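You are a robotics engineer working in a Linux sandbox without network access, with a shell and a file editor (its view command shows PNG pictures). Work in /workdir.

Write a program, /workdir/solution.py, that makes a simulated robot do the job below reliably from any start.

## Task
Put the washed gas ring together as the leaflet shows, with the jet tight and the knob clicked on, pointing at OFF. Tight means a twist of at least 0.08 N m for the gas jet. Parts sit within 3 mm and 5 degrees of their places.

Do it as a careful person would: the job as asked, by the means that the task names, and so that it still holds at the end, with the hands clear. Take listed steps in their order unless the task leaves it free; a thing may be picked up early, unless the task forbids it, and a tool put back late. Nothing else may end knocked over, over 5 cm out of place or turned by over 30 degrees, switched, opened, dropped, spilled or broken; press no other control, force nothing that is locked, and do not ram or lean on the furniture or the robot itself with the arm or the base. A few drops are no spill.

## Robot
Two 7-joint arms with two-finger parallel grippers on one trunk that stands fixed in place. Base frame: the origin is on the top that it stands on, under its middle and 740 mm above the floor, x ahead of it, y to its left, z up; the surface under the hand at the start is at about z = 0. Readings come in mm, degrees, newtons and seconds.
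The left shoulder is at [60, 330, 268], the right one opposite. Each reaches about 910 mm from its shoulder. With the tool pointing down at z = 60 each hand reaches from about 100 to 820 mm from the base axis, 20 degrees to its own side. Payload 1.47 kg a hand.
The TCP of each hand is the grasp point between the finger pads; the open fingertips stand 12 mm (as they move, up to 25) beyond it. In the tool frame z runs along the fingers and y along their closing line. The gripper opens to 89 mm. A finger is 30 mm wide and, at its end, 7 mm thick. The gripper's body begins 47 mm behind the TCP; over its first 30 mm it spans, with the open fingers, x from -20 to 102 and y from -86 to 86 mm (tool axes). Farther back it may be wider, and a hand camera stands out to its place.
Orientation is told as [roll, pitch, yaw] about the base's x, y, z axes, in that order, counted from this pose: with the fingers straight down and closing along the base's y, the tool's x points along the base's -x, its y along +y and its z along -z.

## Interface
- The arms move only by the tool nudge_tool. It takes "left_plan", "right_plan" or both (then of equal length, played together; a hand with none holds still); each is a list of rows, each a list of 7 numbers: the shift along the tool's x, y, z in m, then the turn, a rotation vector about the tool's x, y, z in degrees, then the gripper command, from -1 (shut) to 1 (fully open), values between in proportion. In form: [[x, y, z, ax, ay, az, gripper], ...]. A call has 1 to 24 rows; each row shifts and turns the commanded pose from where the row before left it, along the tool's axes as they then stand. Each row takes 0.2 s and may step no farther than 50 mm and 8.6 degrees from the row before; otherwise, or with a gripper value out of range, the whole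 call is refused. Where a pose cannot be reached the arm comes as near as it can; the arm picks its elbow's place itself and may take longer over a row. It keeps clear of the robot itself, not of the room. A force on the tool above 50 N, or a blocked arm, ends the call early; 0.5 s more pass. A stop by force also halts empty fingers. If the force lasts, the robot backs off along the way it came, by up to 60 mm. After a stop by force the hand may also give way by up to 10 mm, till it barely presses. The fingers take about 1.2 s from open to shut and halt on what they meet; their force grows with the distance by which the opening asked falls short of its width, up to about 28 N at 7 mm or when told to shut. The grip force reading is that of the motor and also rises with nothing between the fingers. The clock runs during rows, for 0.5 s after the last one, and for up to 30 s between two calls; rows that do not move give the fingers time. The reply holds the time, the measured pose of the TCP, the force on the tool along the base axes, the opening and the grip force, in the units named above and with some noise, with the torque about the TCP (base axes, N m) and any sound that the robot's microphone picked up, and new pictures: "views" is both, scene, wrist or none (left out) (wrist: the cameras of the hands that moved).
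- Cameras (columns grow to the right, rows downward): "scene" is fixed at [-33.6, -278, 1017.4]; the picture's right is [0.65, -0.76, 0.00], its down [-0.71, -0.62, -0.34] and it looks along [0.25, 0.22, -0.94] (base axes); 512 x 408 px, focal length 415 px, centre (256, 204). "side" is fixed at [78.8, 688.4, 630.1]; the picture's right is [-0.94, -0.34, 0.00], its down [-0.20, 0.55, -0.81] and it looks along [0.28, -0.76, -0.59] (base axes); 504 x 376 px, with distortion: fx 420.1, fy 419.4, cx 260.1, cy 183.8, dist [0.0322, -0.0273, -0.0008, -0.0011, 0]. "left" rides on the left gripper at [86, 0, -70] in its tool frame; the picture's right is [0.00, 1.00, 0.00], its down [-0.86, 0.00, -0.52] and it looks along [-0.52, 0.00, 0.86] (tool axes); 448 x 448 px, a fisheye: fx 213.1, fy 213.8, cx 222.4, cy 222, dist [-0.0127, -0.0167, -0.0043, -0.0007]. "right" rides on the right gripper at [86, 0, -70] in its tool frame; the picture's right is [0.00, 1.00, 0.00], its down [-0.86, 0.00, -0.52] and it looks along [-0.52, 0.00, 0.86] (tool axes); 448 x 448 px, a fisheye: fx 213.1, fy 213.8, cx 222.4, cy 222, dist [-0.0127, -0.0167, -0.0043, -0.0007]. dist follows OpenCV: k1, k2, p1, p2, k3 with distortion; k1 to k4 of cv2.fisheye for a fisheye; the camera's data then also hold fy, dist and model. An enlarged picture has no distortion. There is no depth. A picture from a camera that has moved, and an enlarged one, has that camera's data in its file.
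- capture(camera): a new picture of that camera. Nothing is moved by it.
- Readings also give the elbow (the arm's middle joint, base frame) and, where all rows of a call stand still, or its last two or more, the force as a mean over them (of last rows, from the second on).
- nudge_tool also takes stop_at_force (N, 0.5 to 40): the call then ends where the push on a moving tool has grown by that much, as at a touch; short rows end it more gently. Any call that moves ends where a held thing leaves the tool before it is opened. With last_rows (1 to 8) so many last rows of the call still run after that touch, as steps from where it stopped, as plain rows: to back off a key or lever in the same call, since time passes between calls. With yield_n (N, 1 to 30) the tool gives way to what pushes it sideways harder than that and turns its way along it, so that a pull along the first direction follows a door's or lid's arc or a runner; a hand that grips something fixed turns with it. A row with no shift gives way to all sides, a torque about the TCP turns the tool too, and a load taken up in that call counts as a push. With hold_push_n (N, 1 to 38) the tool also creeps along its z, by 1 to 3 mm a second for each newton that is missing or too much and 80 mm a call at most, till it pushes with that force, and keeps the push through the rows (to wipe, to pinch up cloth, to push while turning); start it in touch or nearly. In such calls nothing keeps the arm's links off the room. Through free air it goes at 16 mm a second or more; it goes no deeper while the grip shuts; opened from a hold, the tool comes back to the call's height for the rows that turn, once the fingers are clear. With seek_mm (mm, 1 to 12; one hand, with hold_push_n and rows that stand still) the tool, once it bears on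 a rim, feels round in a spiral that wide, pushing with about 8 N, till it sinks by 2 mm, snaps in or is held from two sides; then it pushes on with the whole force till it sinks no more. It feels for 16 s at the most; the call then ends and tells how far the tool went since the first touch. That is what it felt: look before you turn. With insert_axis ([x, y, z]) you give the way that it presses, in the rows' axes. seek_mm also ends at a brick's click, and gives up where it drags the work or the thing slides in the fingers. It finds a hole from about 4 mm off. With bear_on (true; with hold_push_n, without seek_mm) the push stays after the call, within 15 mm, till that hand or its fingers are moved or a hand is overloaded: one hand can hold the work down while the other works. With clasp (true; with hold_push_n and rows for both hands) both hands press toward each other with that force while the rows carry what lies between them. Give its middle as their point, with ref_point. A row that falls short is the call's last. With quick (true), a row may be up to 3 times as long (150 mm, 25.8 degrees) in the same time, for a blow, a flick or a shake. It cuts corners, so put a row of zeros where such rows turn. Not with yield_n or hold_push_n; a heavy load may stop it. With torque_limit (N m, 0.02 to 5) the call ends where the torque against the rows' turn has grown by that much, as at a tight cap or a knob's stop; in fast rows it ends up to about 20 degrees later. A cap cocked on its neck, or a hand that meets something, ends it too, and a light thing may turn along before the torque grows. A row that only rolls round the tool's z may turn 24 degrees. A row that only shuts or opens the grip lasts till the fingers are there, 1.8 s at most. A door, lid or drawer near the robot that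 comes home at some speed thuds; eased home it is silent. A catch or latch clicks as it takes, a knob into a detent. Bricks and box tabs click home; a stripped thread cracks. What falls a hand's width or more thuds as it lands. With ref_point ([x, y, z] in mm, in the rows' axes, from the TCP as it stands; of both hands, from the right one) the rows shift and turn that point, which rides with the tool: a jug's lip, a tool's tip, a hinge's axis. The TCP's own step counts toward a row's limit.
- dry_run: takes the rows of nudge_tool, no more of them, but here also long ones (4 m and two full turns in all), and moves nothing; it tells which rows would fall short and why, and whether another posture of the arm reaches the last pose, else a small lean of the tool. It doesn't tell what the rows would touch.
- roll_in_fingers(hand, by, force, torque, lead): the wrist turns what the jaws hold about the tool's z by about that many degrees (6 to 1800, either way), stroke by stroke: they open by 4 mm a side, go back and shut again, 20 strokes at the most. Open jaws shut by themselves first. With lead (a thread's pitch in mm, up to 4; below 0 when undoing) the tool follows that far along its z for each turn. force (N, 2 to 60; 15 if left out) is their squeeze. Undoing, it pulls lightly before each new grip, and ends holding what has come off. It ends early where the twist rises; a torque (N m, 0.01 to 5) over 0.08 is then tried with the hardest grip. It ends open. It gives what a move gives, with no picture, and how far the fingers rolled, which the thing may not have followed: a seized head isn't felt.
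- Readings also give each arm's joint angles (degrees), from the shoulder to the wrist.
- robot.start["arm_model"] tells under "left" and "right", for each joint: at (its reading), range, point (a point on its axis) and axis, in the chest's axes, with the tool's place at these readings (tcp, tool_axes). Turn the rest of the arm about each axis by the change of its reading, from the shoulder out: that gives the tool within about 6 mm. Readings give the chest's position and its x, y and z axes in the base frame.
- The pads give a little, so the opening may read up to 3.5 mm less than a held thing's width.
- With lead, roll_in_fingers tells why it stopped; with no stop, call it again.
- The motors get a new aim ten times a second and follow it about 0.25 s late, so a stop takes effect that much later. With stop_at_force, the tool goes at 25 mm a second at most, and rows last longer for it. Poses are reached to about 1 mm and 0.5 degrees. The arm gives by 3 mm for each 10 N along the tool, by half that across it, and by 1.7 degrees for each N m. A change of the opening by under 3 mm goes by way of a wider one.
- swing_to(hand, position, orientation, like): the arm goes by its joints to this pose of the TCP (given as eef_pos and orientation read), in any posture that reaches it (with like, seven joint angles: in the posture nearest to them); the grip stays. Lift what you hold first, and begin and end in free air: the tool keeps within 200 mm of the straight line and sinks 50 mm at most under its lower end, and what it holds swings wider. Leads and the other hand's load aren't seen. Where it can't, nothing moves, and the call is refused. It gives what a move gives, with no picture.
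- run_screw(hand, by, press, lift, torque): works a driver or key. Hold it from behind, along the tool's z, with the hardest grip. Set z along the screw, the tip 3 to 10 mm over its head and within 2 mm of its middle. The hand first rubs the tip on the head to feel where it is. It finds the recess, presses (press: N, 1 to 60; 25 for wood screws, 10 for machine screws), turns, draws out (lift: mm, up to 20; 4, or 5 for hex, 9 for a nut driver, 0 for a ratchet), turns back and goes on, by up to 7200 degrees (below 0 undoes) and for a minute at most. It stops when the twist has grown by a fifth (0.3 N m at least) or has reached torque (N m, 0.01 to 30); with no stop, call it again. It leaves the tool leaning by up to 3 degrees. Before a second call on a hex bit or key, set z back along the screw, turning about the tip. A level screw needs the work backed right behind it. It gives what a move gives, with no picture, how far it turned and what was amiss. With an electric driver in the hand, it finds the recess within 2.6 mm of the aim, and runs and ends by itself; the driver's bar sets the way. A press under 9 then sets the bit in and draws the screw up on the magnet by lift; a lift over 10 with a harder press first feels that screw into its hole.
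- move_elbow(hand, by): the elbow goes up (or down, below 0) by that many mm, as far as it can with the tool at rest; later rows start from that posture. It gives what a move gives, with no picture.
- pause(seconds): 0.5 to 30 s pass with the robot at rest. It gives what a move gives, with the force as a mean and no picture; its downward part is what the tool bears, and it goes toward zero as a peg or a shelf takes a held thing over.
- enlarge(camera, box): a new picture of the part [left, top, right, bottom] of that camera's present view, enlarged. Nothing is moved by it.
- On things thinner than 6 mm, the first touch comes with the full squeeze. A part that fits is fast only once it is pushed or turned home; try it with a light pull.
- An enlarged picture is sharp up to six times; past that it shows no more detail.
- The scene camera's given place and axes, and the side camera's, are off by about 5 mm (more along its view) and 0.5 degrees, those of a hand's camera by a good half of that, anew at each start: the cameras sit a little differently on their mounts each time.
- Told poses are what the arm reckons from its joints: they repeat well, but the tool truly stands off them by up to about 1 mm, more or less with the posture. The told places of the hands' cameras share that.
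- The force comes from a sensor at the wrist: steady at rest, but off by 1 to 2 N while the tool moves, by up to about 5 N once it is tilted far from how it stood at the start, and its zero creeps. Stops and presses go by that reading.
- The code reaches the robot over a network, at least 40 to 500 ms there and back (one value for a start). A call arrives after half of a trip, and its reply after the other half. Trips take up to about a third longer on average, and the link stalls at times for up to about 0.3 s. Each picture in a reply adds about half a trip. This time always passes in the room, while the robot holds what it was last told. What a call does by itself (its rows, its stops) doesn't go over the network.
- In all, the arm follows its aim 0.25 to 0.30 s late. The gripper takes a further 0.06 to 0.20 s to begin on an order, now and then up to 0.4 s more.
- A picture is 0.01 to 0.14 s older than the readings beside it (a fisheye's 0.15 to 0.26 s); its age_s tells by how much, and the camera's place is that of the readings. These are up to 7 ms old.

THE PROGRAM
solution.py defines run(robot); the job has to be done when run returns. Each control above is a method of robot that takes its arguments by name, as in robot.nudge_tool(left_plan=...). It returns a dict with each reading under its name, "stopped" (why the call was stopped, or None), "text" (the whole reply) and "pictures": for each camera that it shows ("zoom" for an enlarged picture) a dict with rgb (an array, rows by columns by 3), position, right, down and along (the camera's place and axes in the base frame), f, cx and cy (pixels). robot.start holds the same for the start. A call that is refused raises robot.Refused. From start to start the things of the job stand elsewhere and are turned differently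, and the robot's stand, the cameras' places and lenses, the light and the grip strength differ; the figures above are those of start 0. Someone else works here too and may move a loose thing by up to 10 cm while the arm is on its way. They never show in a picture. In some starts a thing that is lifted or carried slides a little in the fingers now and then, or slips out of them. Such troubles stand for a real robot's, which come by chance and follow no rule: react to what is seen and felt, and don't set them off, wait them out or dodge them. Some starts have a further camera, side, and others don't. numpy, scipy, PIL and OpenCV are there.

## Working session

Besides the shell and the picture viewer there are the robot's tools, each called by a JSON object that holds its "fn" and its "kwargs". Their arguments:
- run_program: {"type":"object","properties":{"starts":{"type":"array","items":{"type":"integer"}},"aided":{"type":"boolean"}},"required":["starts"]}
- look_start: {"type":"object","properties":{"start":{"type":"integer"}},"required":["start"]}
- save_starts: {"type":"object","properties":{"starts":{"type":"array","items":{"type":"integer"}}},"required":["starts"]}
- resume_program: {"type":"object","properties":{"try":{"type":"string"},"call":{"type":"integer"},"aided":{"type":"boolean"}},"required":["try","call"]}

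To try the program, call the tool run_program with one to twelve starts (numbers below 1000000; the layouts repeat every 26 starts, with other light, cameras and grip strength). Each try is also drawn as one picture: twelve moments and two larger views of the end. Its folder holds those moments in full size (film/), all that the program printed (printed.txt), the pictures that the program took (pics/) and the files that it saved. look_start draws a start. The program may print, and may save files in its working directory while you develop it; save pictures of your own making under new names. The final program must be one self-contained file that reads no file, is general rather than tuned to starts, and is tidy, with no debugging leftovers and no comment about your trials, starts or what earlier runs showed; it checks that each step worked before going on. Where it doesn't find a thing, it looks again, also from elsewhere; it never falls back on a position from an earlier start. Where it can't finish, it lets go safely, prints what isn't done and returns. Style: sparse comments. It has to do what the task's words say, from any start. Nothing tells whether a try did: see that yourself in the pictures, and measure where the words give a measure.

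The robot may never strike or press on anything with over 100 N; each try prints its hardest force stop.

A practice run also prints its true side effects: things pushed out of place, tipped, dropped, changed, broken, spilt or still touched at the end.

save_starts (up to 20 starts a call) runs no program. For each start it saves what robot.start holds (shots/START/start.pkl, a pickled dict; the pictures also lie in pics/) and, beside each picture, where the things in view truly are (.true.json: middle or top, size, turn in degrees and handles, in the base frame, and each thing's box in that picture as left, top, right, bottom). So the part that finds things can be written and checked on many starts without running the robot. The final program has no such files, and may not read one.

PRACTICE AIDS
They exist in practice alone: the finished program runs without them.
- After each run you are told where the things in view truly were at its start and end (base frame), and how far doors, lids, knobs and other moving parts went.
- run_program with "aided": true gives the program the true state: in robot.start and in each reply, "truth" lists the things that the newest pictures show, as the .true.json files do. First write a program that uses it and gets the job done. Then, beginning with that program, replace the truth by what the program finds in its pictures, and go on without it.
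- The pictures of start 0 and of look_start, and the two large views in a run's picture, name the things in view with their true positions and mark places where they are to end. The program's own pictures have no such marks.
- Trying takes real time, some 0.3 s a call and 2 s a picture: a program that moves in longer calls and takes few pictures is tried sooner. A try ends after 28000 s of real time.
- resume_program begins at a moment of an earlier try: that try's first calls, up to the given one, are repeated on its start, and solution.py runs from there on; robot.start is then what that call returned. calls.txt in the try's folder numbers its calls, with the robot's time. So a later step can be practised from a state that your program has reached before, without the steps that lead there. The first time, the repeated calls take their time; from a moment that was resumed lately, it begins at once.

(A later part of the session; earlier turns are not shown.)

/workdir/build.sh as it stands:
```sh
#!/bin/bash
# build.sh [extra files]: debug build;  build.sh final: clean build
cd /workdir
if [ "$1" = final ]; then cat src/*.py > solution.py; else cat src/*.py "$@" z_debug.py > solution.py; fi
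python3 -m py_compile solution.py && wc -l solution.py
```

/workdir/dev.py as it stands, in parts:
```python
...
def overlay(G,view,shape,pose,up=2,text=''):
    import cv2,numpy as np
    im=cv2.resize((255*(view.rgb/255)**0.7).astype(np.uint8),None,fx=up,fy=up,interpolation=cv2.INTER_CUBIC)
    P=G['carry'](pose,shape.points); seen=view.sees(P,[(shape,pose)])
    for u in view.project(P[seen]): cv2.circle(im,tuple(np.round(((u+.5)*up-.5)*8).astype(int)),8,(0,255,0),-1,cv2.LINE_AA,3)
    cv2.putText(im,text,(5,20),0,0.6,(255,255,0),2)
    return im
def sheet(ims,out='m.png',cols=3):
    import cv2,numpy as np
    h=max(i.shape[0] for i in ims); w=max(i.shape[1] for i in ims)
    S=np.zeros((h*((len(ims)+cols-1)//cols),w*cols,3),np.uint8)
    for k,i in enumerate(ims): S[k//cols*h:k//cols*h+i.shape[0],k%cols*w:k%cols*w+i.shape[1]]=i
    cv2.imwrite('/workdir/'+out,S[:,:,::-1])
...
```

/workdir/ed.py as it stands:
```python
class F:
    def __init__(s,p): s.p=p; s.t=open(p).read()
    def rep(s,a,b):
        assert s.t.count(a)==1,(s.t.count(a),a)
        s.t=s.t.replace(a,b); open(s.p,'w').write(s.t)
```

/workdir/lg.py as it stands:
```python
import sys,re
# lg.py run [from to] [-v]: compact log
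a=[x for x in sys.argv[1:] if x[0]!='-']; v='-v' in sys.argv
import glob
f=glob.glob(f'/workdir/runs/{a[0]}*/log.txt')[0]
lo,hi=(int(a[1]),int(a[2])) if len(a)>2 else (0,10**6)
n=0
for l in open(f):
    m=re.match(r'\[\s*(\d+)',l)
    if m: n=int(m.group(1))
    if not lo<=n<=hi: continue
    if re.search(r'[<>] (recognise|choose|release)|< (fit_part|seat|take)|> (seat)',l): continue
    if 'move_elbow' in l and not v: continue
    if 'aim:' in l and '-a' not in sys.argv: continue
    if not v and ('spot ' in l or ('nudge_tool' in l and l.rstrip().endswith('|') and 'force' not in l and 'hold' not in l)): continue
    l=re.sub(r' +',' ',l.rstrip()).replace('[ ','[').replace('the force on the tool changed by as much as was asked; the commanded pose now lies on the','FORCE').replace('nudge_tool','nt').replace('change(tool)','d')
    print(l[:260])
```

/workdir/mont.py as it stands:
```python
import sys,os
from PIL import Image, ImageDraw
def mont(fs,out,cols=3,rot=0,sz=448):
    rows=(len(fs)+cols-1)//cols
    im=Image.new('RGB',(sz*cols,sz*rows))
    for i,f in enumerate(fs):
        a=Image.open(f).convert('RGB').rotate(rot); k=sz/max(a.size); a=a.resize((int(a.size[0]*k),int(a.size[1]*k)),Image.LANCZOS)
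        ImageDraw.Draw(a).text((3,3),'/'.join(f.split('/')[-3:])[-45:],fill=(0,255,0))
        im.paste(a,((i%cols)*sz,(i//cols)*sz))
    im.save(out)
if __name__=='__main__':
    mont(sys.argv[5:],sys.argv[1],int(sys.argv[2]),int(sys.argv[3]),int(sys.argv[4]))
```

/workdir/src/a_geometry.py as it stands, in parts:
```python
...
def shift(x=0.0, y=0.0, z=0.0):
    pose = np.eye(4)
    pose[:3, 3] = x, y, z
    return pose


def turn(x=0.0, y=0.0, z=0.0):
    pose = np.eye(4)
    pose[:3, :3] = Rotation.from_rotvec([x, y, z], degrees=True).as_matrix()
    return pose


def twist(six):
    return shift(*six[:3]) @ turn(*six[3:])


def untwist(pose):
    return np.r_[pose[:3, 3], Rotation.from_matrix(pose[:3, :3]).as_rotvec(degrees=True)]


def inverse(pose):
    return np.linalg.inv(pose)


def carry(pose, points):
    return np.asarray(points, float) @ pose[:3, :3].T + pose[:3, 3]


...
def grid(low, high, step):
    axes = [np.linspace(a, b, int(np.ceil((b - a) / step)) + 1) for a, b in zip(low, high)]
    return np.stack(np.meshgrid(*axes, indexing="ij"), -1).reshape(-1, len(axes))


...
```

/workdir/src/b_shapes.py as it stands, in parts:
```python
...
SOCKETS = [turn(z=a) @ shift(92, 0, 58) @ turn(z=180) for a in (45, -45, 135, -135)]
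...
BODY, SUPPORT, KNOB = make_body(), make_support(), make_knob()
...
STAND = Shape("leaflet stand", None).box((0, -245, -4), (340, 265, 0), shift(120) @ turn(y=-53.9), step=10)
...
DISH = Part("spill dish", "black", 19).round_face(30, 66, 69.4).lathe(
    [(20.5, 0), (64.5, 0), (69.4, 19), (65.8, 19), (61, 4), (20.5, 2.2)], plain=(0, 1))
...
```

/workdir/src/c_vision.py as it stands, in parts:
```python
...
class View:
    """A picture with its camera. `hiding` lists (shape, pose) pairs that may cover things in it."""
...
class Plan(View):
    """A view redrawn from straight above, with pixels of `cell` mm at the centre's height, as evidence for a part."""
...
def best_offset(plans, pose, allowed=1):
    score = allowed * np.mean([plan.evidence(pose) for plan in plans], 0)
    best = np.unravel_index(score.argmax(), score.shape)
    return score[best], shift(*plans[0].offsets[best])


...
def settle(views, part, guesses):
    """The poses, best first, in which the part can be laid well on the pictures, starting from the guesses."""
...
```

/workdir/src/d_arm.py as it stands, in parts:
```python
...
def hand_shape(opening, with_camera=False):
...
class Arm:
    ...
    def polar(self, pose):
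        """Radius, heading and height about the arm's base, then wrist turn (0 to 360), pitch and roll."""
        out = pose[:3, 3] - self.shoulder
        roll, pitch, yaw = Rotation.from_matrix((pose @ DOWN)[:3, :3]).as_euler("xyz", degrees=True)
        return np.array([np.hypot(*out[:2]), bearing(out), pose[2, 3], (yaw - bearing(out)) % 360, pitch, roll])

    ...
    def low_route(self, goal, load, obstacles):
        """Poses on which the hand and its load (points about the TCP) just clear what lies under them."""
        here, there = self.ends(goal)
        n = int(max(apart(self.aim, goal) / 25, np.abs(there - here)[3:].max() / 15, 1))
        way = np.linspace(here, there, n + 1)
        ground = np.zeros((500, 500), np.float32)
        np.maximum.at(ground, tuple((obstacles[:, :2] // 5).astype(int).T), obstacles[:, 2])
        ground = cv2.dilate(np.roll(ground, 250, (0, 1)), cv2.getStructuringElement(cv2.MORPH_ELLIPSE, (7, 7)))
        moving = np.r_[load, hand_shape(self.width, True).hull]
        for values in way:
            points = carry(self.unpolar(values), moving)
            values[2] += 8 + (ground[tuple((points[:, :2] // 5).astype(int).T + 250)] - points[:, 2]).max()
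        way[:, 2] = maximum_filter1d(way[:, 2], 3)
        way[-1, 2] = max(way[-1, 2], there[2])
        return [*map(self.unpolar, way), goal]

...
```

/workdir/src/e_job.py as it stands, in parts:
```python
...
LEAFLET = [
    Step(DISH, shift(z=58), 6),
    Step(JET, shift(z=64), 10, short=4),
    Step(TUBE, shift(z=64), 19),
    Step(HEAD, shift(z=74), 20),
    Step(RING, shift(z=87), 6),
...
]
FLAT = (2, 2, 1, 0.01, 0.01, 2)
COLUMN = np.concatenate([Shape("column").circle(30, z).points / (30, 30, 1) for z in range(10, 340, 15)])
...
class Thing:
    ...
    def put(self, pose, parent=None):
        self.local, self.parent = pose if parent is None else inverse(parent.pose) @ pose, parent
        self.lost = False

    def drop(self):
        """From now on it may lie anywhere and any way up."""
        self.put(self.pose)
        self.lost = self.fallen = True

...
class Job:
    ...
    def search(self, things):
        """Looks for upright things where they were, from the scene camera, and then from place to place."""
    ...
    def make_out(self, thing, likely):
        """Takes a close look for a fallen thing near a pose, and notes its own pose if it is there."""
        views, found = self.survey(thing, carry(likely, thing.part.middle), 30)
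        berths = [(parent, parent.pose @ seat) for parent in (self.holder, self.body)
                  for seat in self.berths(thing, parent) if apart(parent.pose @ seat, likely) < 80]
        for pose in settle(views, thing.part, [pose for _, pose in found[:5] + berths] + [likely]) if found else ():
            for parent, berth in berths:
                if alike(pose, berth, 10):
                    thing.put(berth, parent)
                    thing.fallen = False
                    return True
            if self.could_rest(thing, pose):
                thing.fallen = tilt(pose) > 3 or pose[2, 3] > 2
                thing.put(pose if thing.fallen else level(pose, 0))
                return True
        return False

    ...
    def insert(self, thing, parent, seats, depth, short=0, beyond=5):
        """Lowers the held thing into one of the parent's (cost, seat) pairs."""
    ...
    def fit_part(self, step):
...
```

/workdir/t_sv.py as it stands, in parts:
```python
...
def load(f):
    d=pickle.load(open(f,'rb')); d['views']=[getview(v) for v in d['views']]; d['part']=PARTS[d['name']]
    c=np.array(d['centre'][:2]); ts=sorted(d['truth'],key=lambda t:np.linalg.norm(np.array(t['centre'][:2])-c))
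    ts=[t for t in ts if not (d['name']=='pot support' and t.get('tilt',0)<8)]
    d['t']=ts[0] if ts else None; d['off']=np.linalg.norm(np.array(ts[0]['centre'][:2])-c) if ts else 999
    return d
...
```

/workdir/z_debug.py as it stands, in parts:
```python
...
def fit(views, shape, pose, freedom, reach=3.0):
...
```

View /workdir/m.png

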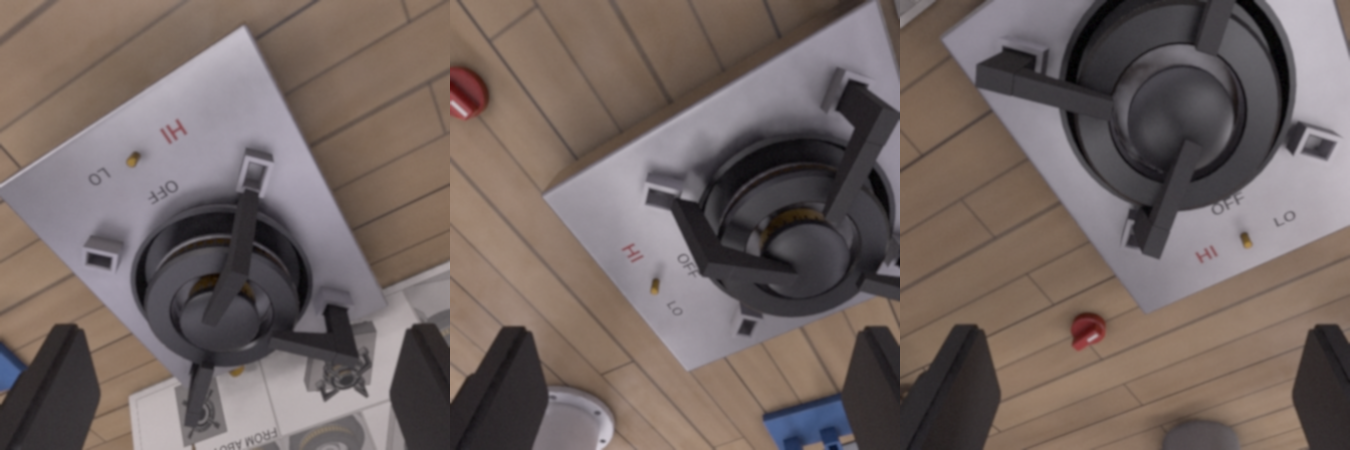

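```bash
cd /workdir; cat src/c_vision.py
```

```text
# ---------------------------------------------------------------- vision

Match = namedtuple("Match", "view points normals targets weights")
Fit = namedtuple("Fit", "pose score matches")
RAY = np.cumsum(np.minimum(0.7 * 1.25 ** np.arange(44), 4.0))


class View:
    """A picture with its camera. `hiding` lists (shape, pose) pairs that may cover things in it."""

    def __init__(self, picture, pose=None, hiding=()):
        told = np.column_stack([picture[k] for k in ("right", "down", "along", "position")])
        self.pose = np.r_[told, [[0, 0, 0, 1]]] if pose is None else pose
        self.focal = np.array([picture["f"], picture.get("fy", picture["f"])])
        self.centre = np.array([picture["cx"], picture["cy"]])
        self.model, self.dist = picture.get("model"), picture.get("dist")
        self.rgb = cv2.GaussianBlur(picture["rgb"].astype(np.float32), (0, 0), 0.7)
        self.size = np.array(self.rgb.shape[1::-1])
        self.hiding = list(hiding)

    def project(self, points, camera=None):
        local = carry(inverse(self.pose if camera is None else camera), points)
        r = np.maximum(np.hypot(local[..., 0], local[..., 1]), 1e-9)
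        angle = np.minimum(np.arctan2(r, local[..., 2]), 1.45)
        if self.model == "fisheye":
            spread = angle * (1 + sum(k * angle ** (2 * i + 2) for i, k in enumerate(self.dist)))
        else:
            spread = np.tan(angle)
        return self.centre + self.focal * local[..., :2] * (spread / r)[..., None] - 0.5

    def framed(self, pixels, border=3):
        inside = np.all((pixels > border) & (pixels < self.size - border), -1)
        if self.model == "fisheye":
            inside &= np.linalg.norm(pixels - self.centre, axis=-1) < self.focal[0]
        return inside

    def sees(self, points, hiding=()):
        seen = self.framed(self.project(points))
        way = self.pose[:3, 3] - points[seen]
        distance = np.linalg.norm(way, axis=1, keepdims=True)
        rays = points[seen, None] + (way / distance)[:, None] * RAY[:, None]
        hidden = np.zeros(rays.shape[:2], bool)
        for shape, pose in [*self.hiding, *hiding]:
            hidden |= shape.solid(carry(inverse(pose), rays))
        seen[seen] = ~(hidden & (RAY < distance - 25)).any(1)
        return seen

    def edges(self, shape, pose):
        """The shape's edge points that are in sight, with their pixels and their normals in the picture."""
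        points, tangents = shape.edges(carry(inverse(pose), self.pose[:3, 3]))
        seen = self.sees(carry(pose, points), [(shape, pose)])
        pixels = self.project(carry(pose, points[seen]))
        along = self.project(carry(pose, points[seen] + 0.1 * tangents[seen])) - pixels
        return points[seen], pixels, along[:, ::-1] * [1, -1] / (np.linalg.norm(along, axis=1, keepdims=True) + 1e-9)

    def colours(self, pixels):
        at = [pixels[..., 1], pixels[..., 0]]
        return np.stack([map_coordinates(self.rgb[..., c], at, order=1, mode="nearest") for c in range(3)], -1)

    def scale(self, point):
        """Pixels to a mm at this point."""
        pixels = self.project(point + np.array([[0, 0, 0], [1, 0, 0], [0, 1, 0.0]]))
        return np.linalg.norm(pixels[1:] - pixels[0], axis=1).max()


def edge_peaks(view, pixels, normals, reach):
    """Places and strengths of the picture's edges along each normal."""
    offsets = np.arange(-reach - 2, reach + 3.0)
    along = normals[:, None, ::-1] * [1, -1]
    lines = pixels[:, None] + offsets[:, None] * normals[:, None]
    profile = sum(view.colours(lines + k * along) for k in (-1.2, 0, 1.2)) / 3
    slope = np.linalg.norm(profile[:, 2:] - profile[:, :-2], axis=-1)
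    before, here, after = slope[:, :-2], slope[:, 1:-1], slope[:, 2:]
    peak = (here > before) & (here >= after)
    places = offsets[2:-2] + peak * 0.5 * (before - after) / np.minimum(before - 2 * here + after, -1e-6)
    contrast = here / (gaussian_filter1d(profile.sum(-1), 3, axis=1)[:, 2:-2] + 60)
    return places, peak * contrast ** 2 / (contrast ** 2 + 0.025 ** 2)


def best_slide(normals, strengths, reach):
    """The shift in the picture that lays most model edges on picture edges."""
    energy = gaussian_filter1d(strengths, 1.0, axis=1)
    slides = grid([-reach] * 2, [reach] * 2, max(1.0, reach / 20))
    slides = slides[np.linalg.norm(slides, axis=1) <= reach]
    columns = np.round(slides @ normals.T).astype(int) + reach
    return slides[energy[np.arange(len(normals)), columns].sum(1).argmax()]


def fit(views, shape, pose, freedom, reach=3.0):
    """Lays the shape's edges on the pictures. `freedom` is how far the pose may be off, axis by axis."""
    start, freedom, change = pose, np.array(freedom, float), np.zeros(6)
    for stage, span in enumerate((reach, 1.2, 0.7)):
        found = []
        for view in views:
            points, pixels, normals = view.edges(shape, pose)
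            if len(points) < 12:
                continue
            moved = [view.project(carry(start @ twist(change + 0.01 * e), points)) for e in np.eye(6)]
            slopes = np.einsum("kni,ni->nk", np.array(moved) - pixels, normals) / 0.01
            scale = view.scale(carry(pose, points.mean(0)))
            width = int(np.clip(span * scale, 3, 70))
            places, strengths = edge_peaks(view, pixels, normals, width)
            first = normals @ best_slide(normals, strengths, width) if stage == 0 else np.zeros(len(points))
            found.append([view, points, pixels, normals, slopes, places, strengths, first, width, scale])
        if not found:
            return Fit(pose, 0.0, [])
        for part in (0.25, 0.2, 0.16, 0.12, 0.1, 0.08, 0.06, 0.0):
            matrix, vector, matches = np.diag(freedom ** -2), -change * freedom ** -2, []
            for view, points, pixels, normals, slopes, places, strengths, guess, width, scale in found:
                pull = strengths * np.exp(-0.5 * ((places - guess[:, None]) / max(part * width, 0.8, 0.2 * scale)) ** 2)
                target = (pull * places).sum(1) / (pull.sum(1) + 1e-9)
                weight = np.minimum(pull.sum(1), 1)
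                matrix += slopes.T @ (slopes * weight[:, None]) / 4
                vector += slopes.T @ (weight * target) / 4
                matches.append(Match(view, points, normals, (normals * pixels).sum(1) + target, weight))
            step = np.linalg.solve(matrix, vector)
            for item in found:
                item[7] = item[4] @ step
        change += step
        pose = start @ twist(change)
    return Fit(pose, np.concatenate([m.weights for m in matches]).mean(), matches)


def likeness(rgb, colour):
    """How well pixels go with a colour's name, from 0 to 1."""
    def over(value, limit, softness):
        return 0.5 + 0.5 * np.tanh((value - limit) / softness)

    r, g, b = np.moveaxis(np.log(rgb + 4), -1, 0)
    red, blue = r - g, b - g
    if colour == "brass":
        return over(-blue, 0.48, 0.1) * over(-red, -0.6, 0.1)
    if colour == "red":
        return over(red + blue, 0.3, 0.1) * over(red, 0.35, 0.1)
    if colour == "blue":
        return over(blue - red, 0.3, 0.1)
    grey = over(blue - red, -0.28, 0.08) * over(red - blue, -0.25, 0.08)
    if colour == "black":
        return grey * over(-g, -np.log(105), 0.25)
    return grey * over(g, np.log(58), 0.2)


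def flatten(view, points, cell, colour, even=0.0):
    """On a level grid of points: the direction of edges (two channels) and the likeness to a colour, less `even`."""
    pixels = view.project(points).astype(np.float32)
    blur = 0.4 * cell * view.scale(points.mean((0, 1)))
    source = cv2.GaussianBlur(view.rgb, (0, 0), blur) if blur > 0.5 else view.rgb
    rgb = cv2.remap(source, pixels, None, cv2.INTER_LINEAR, borderMode=cv2.BORDER_REPLICATE)
    gx, gy = (cv2.Sobel(np.log(rgb + 20), -1, *order) / 8 for order in ((1, 0), (0, 1)))
    power = (gx ** 2 + gy ** 2).sum(-1) + 0.04 ** 2
    fields = [(gx ** 2 - gy ** 2).sum(-1) / power, 2 * (gx * gy).sum(-1) / power, likeness(rgb, colour) - even]
    return (np.dstack(fields) * view.framed(pixels)[..., None]).astype(np.float32)


def find(view, part, centre, radius, z=0.0, turns=None, most=3):
    """Likely poses of an upright part that stands at height z near the centre, best first, with their scores."""
    size = np.abs(part.outline.points[:, :2]).max() * 1.45
    cell = max(size / 70, 0.7 / view.scale(np.r_[centre[:2], z]), radius / 350, 0.4)
    half, inner = int((radius + size) / cell), int(size / cell) + 1
    steps = np.arange(-half, half + 1) * cell
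    x, y = np.meshgrid(centre[0] + steps, centre[1] + steps)
    fields = cv2.split(flatten(view, np.dstack([x, y, np.full_like(x, z + part.top)]), cell, part.colour))

    def sweep(field, points, weights):
        kernel = np.zeros((2 * inner + 1,) * 2, np.float32)
        at = np.round(points[:, :2] / cell).astype(int) + inner
        np.add.at(kernel, (at[:, 1], at[:, 0]), weights / len(points))
        return cv2.filter2D(field, -1, kernel, borderType=cv2.BORDER_CONSTANT)

    near = np.hypot(x - centre[0], y - centre[1]) <= radius
    found = []
    for yaw in part.turns if turns is None else turns:
        rim, tangents = carry(turn(z=yaw), part.outline.points), carry(turn(z=yaw), part.outline.tangents)
        twice = 2 * np.arctan2(tangents[:, 1], tangents[:, 0])
        edges = sweep(fields[0], rim, -np.cos(twice)) + sweep(fields[1], rim, -np.sin(twice))
        score = np.maximum(edges, 0) * sweep(fields[2], carry(turn(z=yaw), part.face), 1.0) * near
        for _ in range(most):
            row, column = np.unravel_index(score.argmax(), score.shape)
            found.append((score[row, column], shift(x[row, column], y[row, column], z) @ turn(z=yaw)))
            cv2.circle(score, (int(column), int(row)), inner // 3 + 2, 0, -1)
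    best = []
    for score, pose in sorted(found, key=lambda item: -item[0]):
        if score > 0.08 and all(apart(pose, other) > size / 4 or pose[:2, 0] @ other[:2, 0] < 0 for _, other in best):
            best.append((score, pose))
    return best[:most]


class Plan(View):
    """A view redrawn from straight above, with pixels of `cell` mm at the centre's height, as evidence for a part."""

    def __init__(self, view, part, centre, radius, cell):
        self.part, self.cell, self.reach = part, cell, int(1.25 * part.size / cell) + 4
        n, eye = int(radius / cell) + self.reach, view.pose[:3, 3]
        self.pose, self.size, self.model, self.hiding = shift(*eye) @ DOWN, np.full(2, 2 * n + 1), None, []
        self.focal = np.full(2, (eye[2] - centre[2]) / cell)
        self.centre = n + 0.5 + (centre[:2] - eye[:2]) * (1, -1) / cell
        offsets = np.dstack(np.meshgrid(np.arange(n, -n - 1, -1) * cell, np.arange(-n, n + 1) * cell))
        self.offsets = offsets[self.reach:-self.reach, self.reach:-self.reach]
        fields = flatten(view, centre + offsets @ np.eye(2, 3), cell, part.colour, 0.5)
        grain, tone = fields[..., :2], fields[..., 2]
        for shape, pose in view.hiding:
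            points = carry(pose, shape.hull)
            points = points[points[:, 2] < eye[2] - 40]
            hides = self.paint(self.project(points[points[:, 2] > centre[2]]), 12 / cell)
            tone[hides] = np.maximum(tone[hides], 0)
            if shape.colour in (part.colour, None):
                same = self.paint(self.project(points), 12 / cell)
                tone[same] = np.minimum(tone[same], 0)
            if len(shape.points) and len(points):
                grain[self.paint(self.edges(shape, pose)[1], 4)] *= 0.2
        self.fields = fields

    def paint(self, pixels, width):
        mask = np.zeros(self.size, np.uint8)
        column, row = pixels[self.framed(pixels, 1)].round().astype(int).T
        mask[row, column] = 1
        return cv2.dilate(mask, np.ones((int(width) | 1,) * 2, np.uint8)) > 0

    def evidence(self, pose):
        """How much speaks for the part in this pose, shifted by each of the offsets."""
        def cells(pixels):
            return tuple(np.clip(pixels.round().astype(int) - self.size // 2 + self.reach, 0, 2 * self.reach).T[::-1])

        _, pixels, normals = self.edges(self.part, pose)
        kernel = np.zeros((2 * self.reach + 1, 2 * self.reach + 1, 3), np.float32)
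        twice = 2 * np.arctan2(normals[:, 1], normals[:, 0])
        kernel[..., :2][cells(pixels)] = np.c_[np.cos(twice), np.sin(twice)]
        body = np.zeros(kernel.shape[:2], np.uint8)
        body[cells(self.project(carry(pose, self.part.hull)))] = 1
        body = cv2.morphologyEx(body, cv2.MORPH_CLOSE, np.ones((int(5 / self.cell) | 1,) * 2, np.uint8))
        fringe = cv2.dilate(body, np.ones((7, 7), np.uint8)) - body
        kernel[..., 2] = 0.2 * (body - fringe * (body.sum() / fringe.sum()))
        return cv2.matchTemplate(self.fields, kernel, cv2.TM_CCORR) * self.cell / self.part.size


def best_offset(plans, pose, allowed=1):
    score = allowed * np.mean([plan.evidence(pose) for plan in plans], 0)
    best = np.unravel_index(score.argmax(), score.shape)
    return score[best], shift(*plans[0].offsets[best])


def climb(views, part, pose):
    """Turns, raises and shifts the pose for as long as the evidence for it grows."""
    plans = [Plan(view, part, carry(pose, part.middle), 12, max(part.size / 24, 0.6)) for view in views]
    score, offset = best_offset(plans, pose)
    for step in (12, 12, 12, 6, 6, 3):
        for move in np.r_[np.eye(6)[2:], -np.eye(6)[2:]] * step * (0, 0, 0.4, 1, 1, 1):
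            middle = shift(*carry(pose, part.middle))
            other = middle @ twist(move) @ inverse(middle) @ pose
            if (found := best_offset(plans, other))[0] > score:
                (score, offset), pose = found, other
    return score, offset @ pose


def differ(part, a, b):
    """Whether two poses of a part are far apart or unlike."""
    change = inverse(a) @ b
    angle = np.linalg.norm(untwist(change)[3:]) if part.spin else tilt(change)
    return angle > 40 or np.linalg.norm(carry(change, part.middle) - part.middle) > 25


def rummage(views, part, centre, radius, terrain, most=8):
    """(evidence, pose) pairs, best first, for a part that may lie any way up on the table or on the terrain."""
    found, distinct = [], []
    for floor in (0, 30, 60, 85, 110):
        middle = np.r_[centre[:2], floor + 12]
        plans = [Plan(view, part, middle, radius, max(part.size / 20, radius / 140, 0.7)) for view in views]
        allowed = np.linalg.norm(plans[0].offsets, axis=-1) <= radius
        if floor:
            shelf = cKDTree(terrain[np.abs(terrain[:, 2] - floor) < 12, :2])
            allowed &= shelf.query(centre[:2] + plans[0].offsets)[0] < 8 + part.size / 3
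        for pose in part.attitudes(30) if allowed.any() else ():
            pose = shift(*centre[:2], floor) @ pose
            score, offset = best_offset(plans, pose, allowed)
            found.append((score, offset @ pose))
    for _, pose in sorted(found, key=lambda item: -item[0]):
        if len(distinct) < most and all(differ(part, pose, other) for other in distinct):
            distinct.append(pose)
    return sorted((climb(views, part, pose) for pose in distinct), key=lambda item: -item[0])


def settle(views, part, guesses):
    """The poses, best first, in which the part can be laid well on the pictures, starting from the guesses."""
    rated = []
    for pose in guesses:
        for reach in (5, 2):
            found = fit(views, part, pose, (4, 4, 4, 8, 8, 8), reach)
            pose = found.pose
        plans = [Plan(view, part, carry(pose, part.middle), 0, max(part.size / 40, 0.5)) for view in views]
        rating = found.score * best_offset(plans, pose)[0]
        if found.score > 0.45 and rating > 2.2:
            rated.append((rating, shift(z=max(-lowest(part, pose), 0)) @ right_way_up(part, pose)))
    return [pose for _, pose in sorted(rated, key=lambda item: -item[0])]


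def right_way_up(part, pose):
    """The tube and the flame ring are the same either way up."""
    if part in (TUBE, RING) and tilt(pose) > 90:
        return pose @ shift(z=2 * part.middle[2]) @ turn(x=180)
    return pose


def turned_to_mark(view, pose):
    """The knob's pose with x along its white mark."""
    poses = [pose @ turn(z=yaw) for yaw in range(0, 360, 3)]
    lines = np.array([carry(each, grid([5, 0, 25], [14, 0, 25], 1)) for each in poses])
    whiteness = np.percentile(view.colours(view.project(lines)).min(-1), 25, axis=1)
    return poses[gaussian_filter1d(whiteness, 1.5, mode="wrap").argmax()]


def spot(view, part, centre, radius):
    """The fits of an upright part on the table near the centre, each scored by outline, colour and edges."""
    fits = []
    for score, pose in find(view, part, centre, radius):
        if part is KNOB:
            pose = turned_to_mark(view, pose)
        found = fit([view], part, pose, (3, 3, 1, 0.01, 0.01, 3), 3)
        fits.append(found._replace(pose=level(found.pose, 0), score=found.score * score ** 0.3))
    return fits


def calibrate(fits, body):
    """What to add to the hand camera's place, and the body's pose, from views all round the body."""
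    matches = [match for found in fits for match in found.matches]
    leeway = np.r_[[4, 4, 6, 0.4, 0.4, 0.4], [50, 50, 0.3, 0.1, 0.1, 10], ([0.2] * 3 + [0.03] * 3) * len(matches)]

    def misses(x):
        pose, out = body @ twist(x[6:12]), [x / leeway]
        for m, own in zip(matches, x[12:].reshape(-1, 6)):
            pixels = m.view.project(carry(pose, m.points), m.view.pose @ twist(x[:6] + own))
            miss = ((pixels * m.normals).sum(1) - m.targets) * np.sqrt(m.weights)
            out.append(miss / (1 + miss ** 2) ** 0.25)
        return np.concatenate(out)

    x = least_squares(misses, np.zeros(len(leeway)), method="lm").x
    return twist(x[:6]), level(body @ twist(x[6:12]), 0)
```

```bash
cd /workdir; python3 lg.py 041_start1118 47 51 -v | grep " nt " | cut -c1-200; python3 lg.py 041_start1118 53 100 | grep -E "spot|< search|> search|body|TROUBLE" | cut -c1-200 | head; ls runs/041_start1118/f04[0-9]*jpg runs/041_start1118/f051*jpg; python3 mont.py m.png 2 0 600 runs/041_start1118/f047_inspect_load_dish.jpg runs/041_start1118/f051_sight_body.jpg
```

```text
[50 109.7] nt r 18 [428.1 -6.9 106.8] [16.5 0.1 165. ] F [-0.5 0.5 -1.6] T [0.04 -0.08 0.02] w 5.7 E 509 |
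[58 124.9] ! TROUBLE in set_down DROPPED ON PURPOSE
[61 128.3] > search ['gas ring body']
[64 131.4] < search = None
[87 180.5] FIT sight spill dish score 0.71 n 382 d [-0.04 0.72 1.31 -0. 0. -0.01] in body [15.39 172.6 -1.06 -0. -0. 2.93]
[87 180.5] FIT sight spill dish score 0.71 n 382 d [1.15 -0.08 -0.9 -0. 0. -0. ] in body [15.46 172.58 -1.15 -0. -0. 2.92]
[87 180.5] FIT sight spill dish score 0.50 n 389 d [-0.74 0.04 1.45 -0. -0. 0.01] in body [13.32 173.01 0.62 0. -0. 2.91]
[87 180.5] FIT sight spill dish score 0.71 n 382 d [-0.04 0.72 1.31 -0. 0. -0.01] in body [15.39 172.6 -1.06 -0. -0. 2.93]
[90 183.4] FIT sight spill dish score 0.69 n 366 d [-0.89 -0. 1.17 0. 0. -0.01] in body [14.96 172.37 -1.13 -0. -0. 2.93]
[90 183.4] FIT sight spill dish score 0.69 n 366 d [0.63 -1.03 -1.15 -0. 0. -0.01] in body [14.99 172.36 -1.17 -0. -0. 2.93]
[90 183.4] FIT sight spill dish score 0.40 n 368 d [-0.4 -2.34 -0.24 -0. -0. 0.01] in body [10.56 174.16 1.6 -0. -0. 2.92]
runs/041_start1118/f042_sight_dish.jpg
runs/041_start1118/f047_inspect_load_dish.jpg
runs/041_start1118/f051_sight_body.jpg
```

View /workdir/m.png

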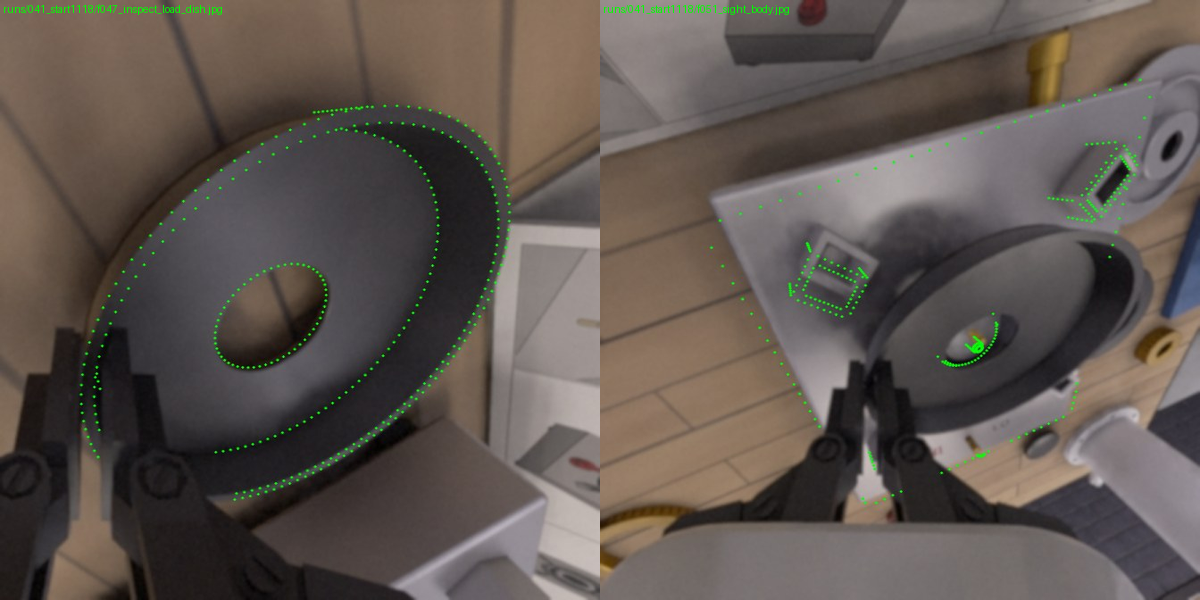

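```bash
cd /workdir; sed -n 1,40p dev.py; python3 lg.py 041_start1118 1 50 -v | grep -E "nt |calibrate|swing" | cut -c1-150 | tail -22
```

```text
import glob,pickle
def load(names=None):
    src=''.join(open(f).read() for f in sorted(glob.glob('/workdir/src/*.py')) if names is None or f.split('/')[-1][0] in names)
    g={'__name__':'sol'}; exec(compile(src,'sol','exec'),g); return g
L=lambda n,r='004': pickle.load(open(f'/workdir/runs/{r}_start0/{n}.pkl','rb'))
def overlay(G,view,shape,pose,up=2,text=''):
    import cv2,numpy as np
    im=cv2.resize((255*(view.rgb/255)**0.7).astype(np.uint8),None,fx=up,fy=up,interpolation=cv2.INTER_CUBIC)
    P=G['carry'](pose,shape.points); seen=view.sees(P,[(shape,pose)])
    for u in view.project(P[seen]): cv2.circle(im,tuple(np.round(((u+.5)*up-.5)*8).astype(int)),8,(0,255,0),-1,cv2.LINE_AA,3)
    cv2.putText(im,text,(5,20),0,0.6,(255,255,0),2)
    return im
def sheet(ims,out='m.png',cols=3):
    import cv2,numpy as np
    h=max(i.shape[0] for i in ims); w=max(i.shape[1] for i in ims)
    S=np.zeros((h*((len(ims)+cols-1)//cols),w*cols,3),np.uint8)
    for k,i in enumerate(ims): S[k//cols*h:k//cols*h+i.shape[0],k%cols*w:k%cols*w+i.shape[1]]=i
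    cv2.imwrite('/workdir/'+out,S[:,:,::-1])
def gn(res,x,iters=3,c=0.6,nrob=None):
    import numpy as np
    for _ in range(iters):
        r=res(x); J=np.array([(res(x+1e-3*e)-r)/1e-3 for e in np.eye(len(x))]).T
        dx=np.zeros(len(x))
        for k in range(6):
            e=r+J@dx; w=1/(1+(e/c)**2) if k else np.ones(len(e))
            if nrob: w[nrob:]=1
            dx=-np.linalg.solve(J.T@(J*w[:,None]),J.T@(w*r))
        x=x+dx
    return x,np.median(np.abs(res(x)[:nrob]))
[3 6.8] nt r 1 [25.4 -718.4 339.7] [-0.1 0.2 -135.2] F [-0.1 -0.3 -0.2] T [0.05 0. 0.01] w 88.8 E 518 |
[5 8.5] nt l 17 [373.7 593.2 339.8] [0. 0. 81.3] F [0. 0.2 -0.3] T [-0.02 -0.01 0. ] w 88.8 E 547 |
[7 17.5] > calibrate
[8 17.5] nt r 24 [431.7 -108.7 284.4] [-0.3 -0.1 -18.7] F [-0.3 0.2 -0.3] T [-0.03 -0.04 0.01] w 88.8 E 564 |
[9 22.9] nt r 7 [391.7 -31.4 169.5] [-0.2 -0.1 -8. ] F [0.3 -0.1 0.1] T [0.02 0.04 0.01] w 88.8 E 560 |
[11 24.9] nt r 15 [390.3 -120.6 169.9] [0.1 0. -82.7] F [0.2 0. 0. ] T [0. 0.03 0. ] w 88.8 E 564 |
[13 28.6] nt r 13 [390.4 -30.8 169.9] [0. 0. -138.1] F [-0.2 -0.2 -0.2] T [0.02 -0.03 -0.01] w 88.8 E 562 |
[15 31.9] nt r 15 [390.5 -121.5 170. ] [-0.1 0.1 147. ] F [-0.2 0.2 0.1] T [-0.04 -0.03 0. ] w 88.8 E 562 |
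[17 35.6] nt r 13 [390.2 -31. 170.5] [-0.1 0. 92.2] F [0.1 0.3 0.2] T [-0.05 0.01 0. ] w 88.8 E 562 |
[19 48.7] < calibrate = None
[21 49.6] nt r 24 [183.1 -708.9 329. ] [0. -0.1 -21.8] F [-0.1 0.5 -0.1] T [-0.08 0. 0. ] w 88.8 E 564 |
[22 55.8] nt r 7 [25. -718. 339.6] [0.2 -0.2 -44.6] F [0.3 -0.2 0. ] T [0.04 0.05 -0.01] w 88.8 E 561 |
[32 83.9] nt r 23 [110.8 -534.6 249.3] [0. -0.2 89.8] F [0.1 0. 0.2] T [0. 0.03 0. ] w 88.8 E 446 |
[36 90.8] nt r 24 [503.7 -9.7 154.1] [13.7 0. -145.2] F [-0.1 0.3 -0.3] T [-0.05 -0.02 -0.01] w 20.1 E 515 |
[37 97.3] nt r 10 [382.5 192.2 83.2] [16.3 -0.1 -120.2] F [0.1 -0.2 0.1] T [0.03 0.03 0. ] w 20.1 E 445 |
[38 99.9] nt r 2 [381.7 193. 84. ] [16.3 -0.1 -120.2] F [-0.2 -0.3 0.1] T [0.03 -0.03 0.01] w 20.1 E 445 |
[41 100.9] nt r 3 {'stop_at_force': 10} [386.7 187. 52.3] [16.3 -0.1 -120.2] F [-0.1 -0.1 0.1] T [0. -0.01 0. ] w 20.1 E 436 |
[43 103.7] nt r 2 [386.6 187.1 52.4] [16.3 -0.1 -120.2] F [0. -0.2 0.1] T [0. 0.01 -0.01] w 20.1 E 436 |
[44 105.1] nt r 9 {'stop_at_force': 8} [391.6 184.1 30.7] [16.3 -0.1 -120.2] F [-0.4 -0.1 -0.1] T [-0.01 -0.07 0.01] w 20.1 E 424 |
[45 107.5] nt r 1 [391.7 184. 30.5] [16.2 -0.1 -120.2] F [-0.2 -0.3 -0.2] T [0.03 -0.04 0.03] w 5.7 E 425 |
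[46 108.7] nt r 2 [391.6 183.8 41. ] [16.1 -0.1 -120.2] F [-0.4 -0.2 -1.8] T [0.04 -0.01 0.01] w 5.7 E 430 |
[50 109.7] nt r 18 [428.1 -6.9 106.8] [16.5 0.1 165. ] F [-0.5 0.5 -1.6] T [0.04 -0.08 0.02] w 5.7 E 509 |
```

```bash
cd /workdir; cat > t_b.py <<'E'
import pickle, numpy as np, dev
G=dev.load(); globals().update({k:v for k,v in G.items() if not k.startswith('__')})
def mk(d):
    v=View.__new__(View); v.rgb=np.array(d['rgb'],np.float32); v.pose=d['pose']; v.focal=d['focal']; v.centre=d['centre']; v.model=None; v.dist=None; v.size=np.array(v.rgb.shape[1::-1]); v.hiding=[]; return v
ims=[]
for n in ('f040_sight_dish','f042_sight_dish','f047_inspect_load_dish'):
    try: d=pickle.load(open(f'runs/041_start1118/{n}.pkl','rb'))
    except Exception as e: continue
    v=mk(d); ims.append(dev.overlay(G,v,BODY,d['body'],1.3,n))
dev.sheet(ims,cols=2)
E
python3 t_b.py
```

```text
(no output)
```

View /workdir/m.png

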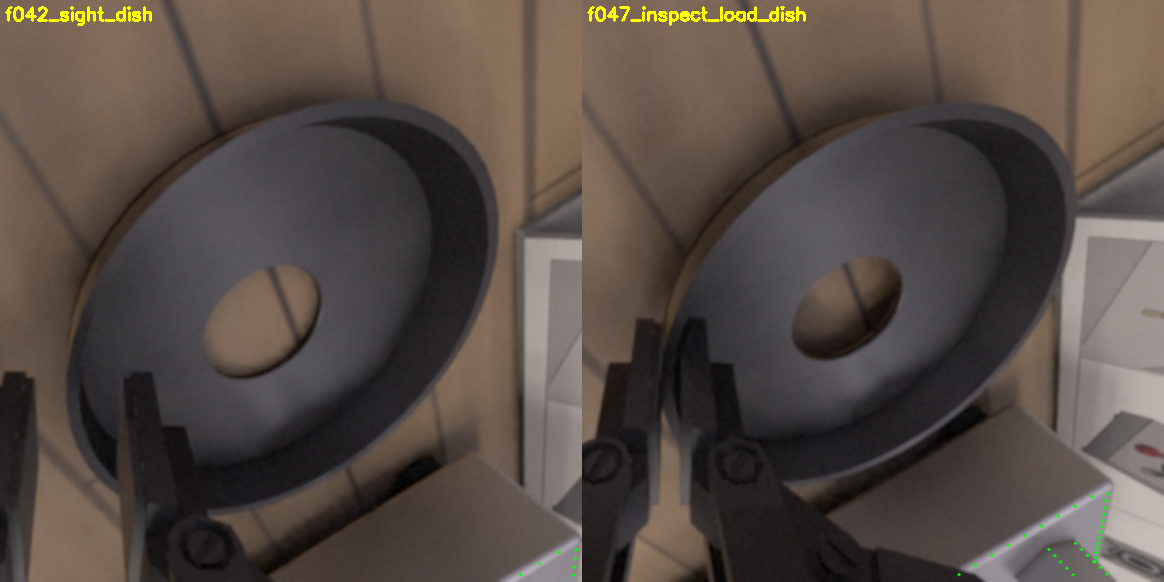

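```bash
cd /workdir; cat > t_b2.py <<'E'
import pickle, numpy as np, dev, re, glob
G=dev.load(); globals().update({k:v for k,v in G.items() if not k.startswith('__')})
d=pickle.load(open('runs/041_start1118/f047_inspect_load_dish.pkl','rb'))
d2=pickle.load(open('runs/041_start1118/f051_sight_body.pkl','rb'))
class R: start=pickle.load(open('shots/16/start.pkl','rb'))
arm=Arm(R,'right',dict(R.start)); arm.aim=d['tool']
Arm.wound=property(lambda s: s.polar(s.aim)[3]); Arm.width=5.7
local=inverse(d['tool'])@d['end']; load=carry(local,DISH.hull)
terr=np.r_[carry(d['body'],BODY.hull),carry(d['body'],STAND.hull)]
way=arm.low_route(d2['tool'],load,terr)
rows=arm.rows(way); P=[arm.aim]
for r in rows: P.append(P[-1]@twist(np.multiply(r[:6],[1000]*3+[1]*3)))
tree=cKDTree(terr)
for p in P:
    pts=carry(p,load); dd,ii=tree.query(pts); k=dd.argmin()
    h=carry(p,hand_shape(5.7,True).hull); dh=tree.query(h)[0].min()
    print(arm.polar(p).round(), 'dish', (p@local)[:3,3].round(), 'gap',round(dd[k],1), carry(inverse(d['body']),terr[ii[k]]).round(),'hand',round(dh))
E
python3 t_b2.py; python3 - <<'E'
import re,glob
import numpy as np
for f in sorted(glob.glob('/workdir/runs/0[34]*/log.txt')):
    last={}
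    for l in open(f):
        m=re.search(r'^\[\s*(\d+).*FIT sight gas ring body score ([\d.]+).*in body \[(.*)\]',l)
        if m:
            v=np.array(m.group(3).split(),float); n=int(m.group(1))
            if n not in last or float(m.group(2))>last[n][0]: last[n]=(float(m.group(2)),v)
    bad=[(n,s,v[[0,1,5]].round(1).tolist()) for n,(s,v) in last.items() if np.hypot(*v[:2])>2.2 or abs(v[5])>0.5 or s<0.4]
    if bad: print(f[14:27],bad[:3])
E
```

```text
[611.  57.  41. 183.  -0.  16.] dish [452. 149.  10.] gap 16.3 [120. 225.   0.] hand 118
[611.  57.  65. 183.  -0.  16.] dish [452. 149.  34.] gap 30.4 [132. 225.  16.] hand 125
[611.  57.  89. 183.  -0.  16.] dish [452. 149.  58.] gap 44.6 [144. 225.  32.] hand 134
[603.  56. 102. 178.  -0.  16.] dish [454. 130.  71.] gap 38.7 [ 45. 104.  57.] hand 121
[594.  55. 115. 174.  -0.  16.] dish [455. 111.  84.] gap 31.9 [ 45. 104.  57.] hand 111
[585.  54. 115. 170.  -0.  16.] dish [455.  92.  84.] gap 25.9 [67. 81. 76.] hand 98
[577.  53. 115. 166.  -0.  16.] dish [454.  74.  84.] gap 11.0 [67. 81. 76.] hand 86
[568.  52. 115. 162.  -0.  16.] dish [452.  56.  84.] gap 8.1 [59. 73. 76.] hand 74
[559.  50. 115. 157.  -0.  16.] dish [450.  39.  84.] gap 8.1 [75. 68. 76.] hand 62
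[550.  49. 115. 153.  -0.  16.] dish [447.  23.  84.] gap 8.1 [67. 58. 76.] hand 52
[542.  48. 115. 149.   0.  16.] dish [443.   7.  84.] gap 8.1 [55. 64. 76.] hand 44
[533.  47. 115. 145.   0.  16.] dish [439.  -9.  84.] gap 8.1 [59. 73. 76.] hand 39
[524.  46. 115. 141.   0.  16.] dish [434. -23.  84.] gap 8.1 [57. 71. 76.] hand 35
[516.  45. 115. 136.   0.  16.] dish [429. -37.  84.] gap 8.1 [66. 75. 76.] hand 32
[507.  44. 115. 132.   0.  16.] dish [423. -51.  84.] gap 8.1 [49. 63. 76.] hand 29
[498.  42. 115. 128.   0.  16.] dish [417. -63.  84.] gap 8.4 [51. 61. 76.] hand 25
[490.  41. 115. 124.   0.  16.] dish [411. -75.  84.] gap 17.0 [55. 57. 76.] hand 21
[490.  41. 107. 124.   0.  16.] dish [411. -75.  76.] gap 12.4 [-3. 18. 64.] hand 17
033_start209/ [(488, 0.83, [-0.4, 1.0, 0.5])]
034_start1104 [(273, 0.48, [-0.4, -0.9, 0.8])]
041_start1118 [(51, 0.32, [1.2, -2.8, 0.2])]
```

```bash
cd /workdir; cat > t_b3.py <<'E'
import pickle, numpy as np, dev, re, glob, time
G=dev.load(); globals().update({k:v for k,v in G.items() if not k.startswith('__')})
shapes={v.name:v for v in G.values() if isinstance(v,Shape)}; shapes['hand']=hand_shape(89)
def mk(d):
    v=View.__new__(View); v.rgb=np.array(d['rgb'],np.float32); v.pose=d['pose']; v.focal=d['focal']; v.centre=d['centre']; v.model=None; v.dist=None; v.size=np.array(v.rgb.shape[1::-1]); v.hiding=[(shapes[n],p) for n,p in d['hiding']]; return v
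d=pickle.load(open('runs/041_start1119/survey521.pkl','rb'))
print([t for t in d['truth'] if t.get('tilt',0)>5], d['centre'])
views=[mk(v) for v in d['views']]
seat=d['body']@SOCKETS[2]
res=[]
for x,z,t in product((-22,0,22),(0,18),(0,15,30)):
    t0=time.time()
    pose=seat@shift(x,0,z)@turn(y=t)
    for reach in (5,2):
        f=fit(views,SUPPORT,pose,(4,4,4,8,8,8),reach); pose=f.pose
    plans=[Plan(v,SUPPORT,carry(pose,SUPPORT.middle),0,max(SUPPORT.size/40,.5)) for v in views]
    e=best_offset(plans,pose)[0]
    print(x,z,t,round(f.score,2),round(float(e),1),untwist(inverse(seat)@pose).round(),round(time.time()-t0,1))
    res.append((f.score*e,pose))
p=max(res,key=lambda r:r[0])[1]
dev.sheet([dev.overlay(G,v,SUPPORT,p,1) for v in views])
E
python3 t_b3.py
```

```text
[{'name': 'pot support', 'centre': [378.0, -146.0, 101.0], 'size': [62.0, 10.0, 70.0], 'yaw': 129.0, 'tilt': 18, 'foot_top_z': [58.0, 144.0]}] [ 363.5376335  -127.10185361  152.665302  ]
-22 0 0 0.19 0.2 [-21.  -5.  -3.  -1.   0.  -2.] 0.5
-22 0 15 0.15 0.1 [-25.  -5.  -3.  -1.  18.   2.] 0.5
-22 0 30 0.21 0.4 [-18.  -1.  -1.   2.  31.   9.] 0.5
-22 18 0 0.15 0.1 [-17.  -5.  12.  -2.  -3.   1.] 0.4
-22 18 15 0.17 0.4 [-22.  -1.  12.   1.  16.  -3.] 0.5
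-22 18 30 0.21 0.2 [-20.  -3.  21.   1.  30.   7.] 0.5
0 0 0 0.25 0.3 [-2.  1. -3.  5.  1.  4.] 0.5
0 0 15 0.28 0.5 [ 4.  2.  1.  3. 17.  7.] 0.5
0 0 30 0.35 0.3 [ 0.  2. -3.  2. 28.  8.] 0.5
0 18 0 0.22 0.4 [-2. -5. 13. -3.  2. -1.] 0.5
0 18 15 0.22 0.8 [ 2. -1. 12.  2. 12. -0.] 0.5
0 18 30 0.3 0.6 [ 1.  0. 18.  2. 32.  7.] 0.5
22 0 0 0.27 0.4 [20.  4.  3.  4.  2.  6.] 0.5
22 0 15 0.36 0.2 [19.  1.  4.  0. 18. -5.] 0.5
22 0 30 0.34 0.1 [20.  3. -1.  0. 29. -2.] 0.5
22 18 0 0.29 0.8 [27.  1.  9.  2. -0. -3.] 0.5
22 18 15 0.71 1.1 [15.  0. 16.  1. 18. -6.] 0.5
22 18 30 0.28 0.1 [16.  0. 17. -2. 34. -8.] 0.5
```

```bash
cd /workdir; python3 - <<'E'
import sys; sys.path.insert(0,'/workdir')
from ed import F
f=F('src/c_vision.py')
f.rep("        if found.score > 0.45 and rating > 2.2:\n","        if found.score > 0.45 and rating > 2.2 or part is SUPPORT and found.score > 0.62:  # it may be black on black\n")
f=F('src/e_job.py')
f.rep('''        for pose in settle(views, thing.part, [pose for _, pose in found[:5] + berths] + [likely]) if found else ():
''','''        guesses = [likely, *[pose for _, pose in found[:5] + berths]]
        guesses += [berth @ perch for parent, berth in berths if parent is self.body for perch in PERCHES]
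        for pose in settle(views, thing.part, guesses) if found else ():
''')
f.rep('''FLAT = (2,''','''PERCHES = [shift(x, y, 17) @ turn(y=18) for x, y in grid([-12, -8], [16, 8], 8)]  # of a support on a socket's rim
FLAT = (2,''')
f=F('src/d_arm.py')
f.rep("values[2] += 8 + (ground","values[2] += 13 + (ground")
E
ls runs/041_start1119/state*; cat > r.py <<'E'
RESUME="/workdir/runs/041_start1119/STATE"
def EXPERIMENT(job):
    for arm in job.arms:
        arm.aim, arm.doubt = arm.pose, np.eye(6)
    job.arm.parked = False
    spare = [t for t in job.things if t.part is SUPPORT and t not in job.done]
    thing = max(spare, key=lambda t: job.arms[0].polar(t.pose)[0])
    thing.put(twist([346.93, -110.49, 117.99, 0.27, 0.78, -45.08])); thing.drop()
    try:
        for step in LEAFLET[10:]:
            job.fit_part(step)
    except Hopeless as e:
        print("FAILED", e)
E
sed -i "s#STATE#$(basename runs/041_start1119/state10*)#" r.py; head -1 r.py; ./build.sh r.py
```

```text
runs/041_start1119/state00_33.pkl
runs/041_start1119/state01_68.pkl
runs/041_start1119/state02_93.pkl
runs/041_start1119/state03_139.pkl
runs/041_start1119/state04_202.pkl
runs/041_start1119/state05_225.pkl
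runs/041_start1119/state06_248.pkl
runs/041_start1119/state07_332.pkl
runs/041_start1119/state08_355.pkl
runs/041_start1119/state09_448.pkl
runs/041_start1119/state10_473.pkl
RESUME="/workdir/runs/041_start1119/state10_473.pkl"
1946 solution.py
```

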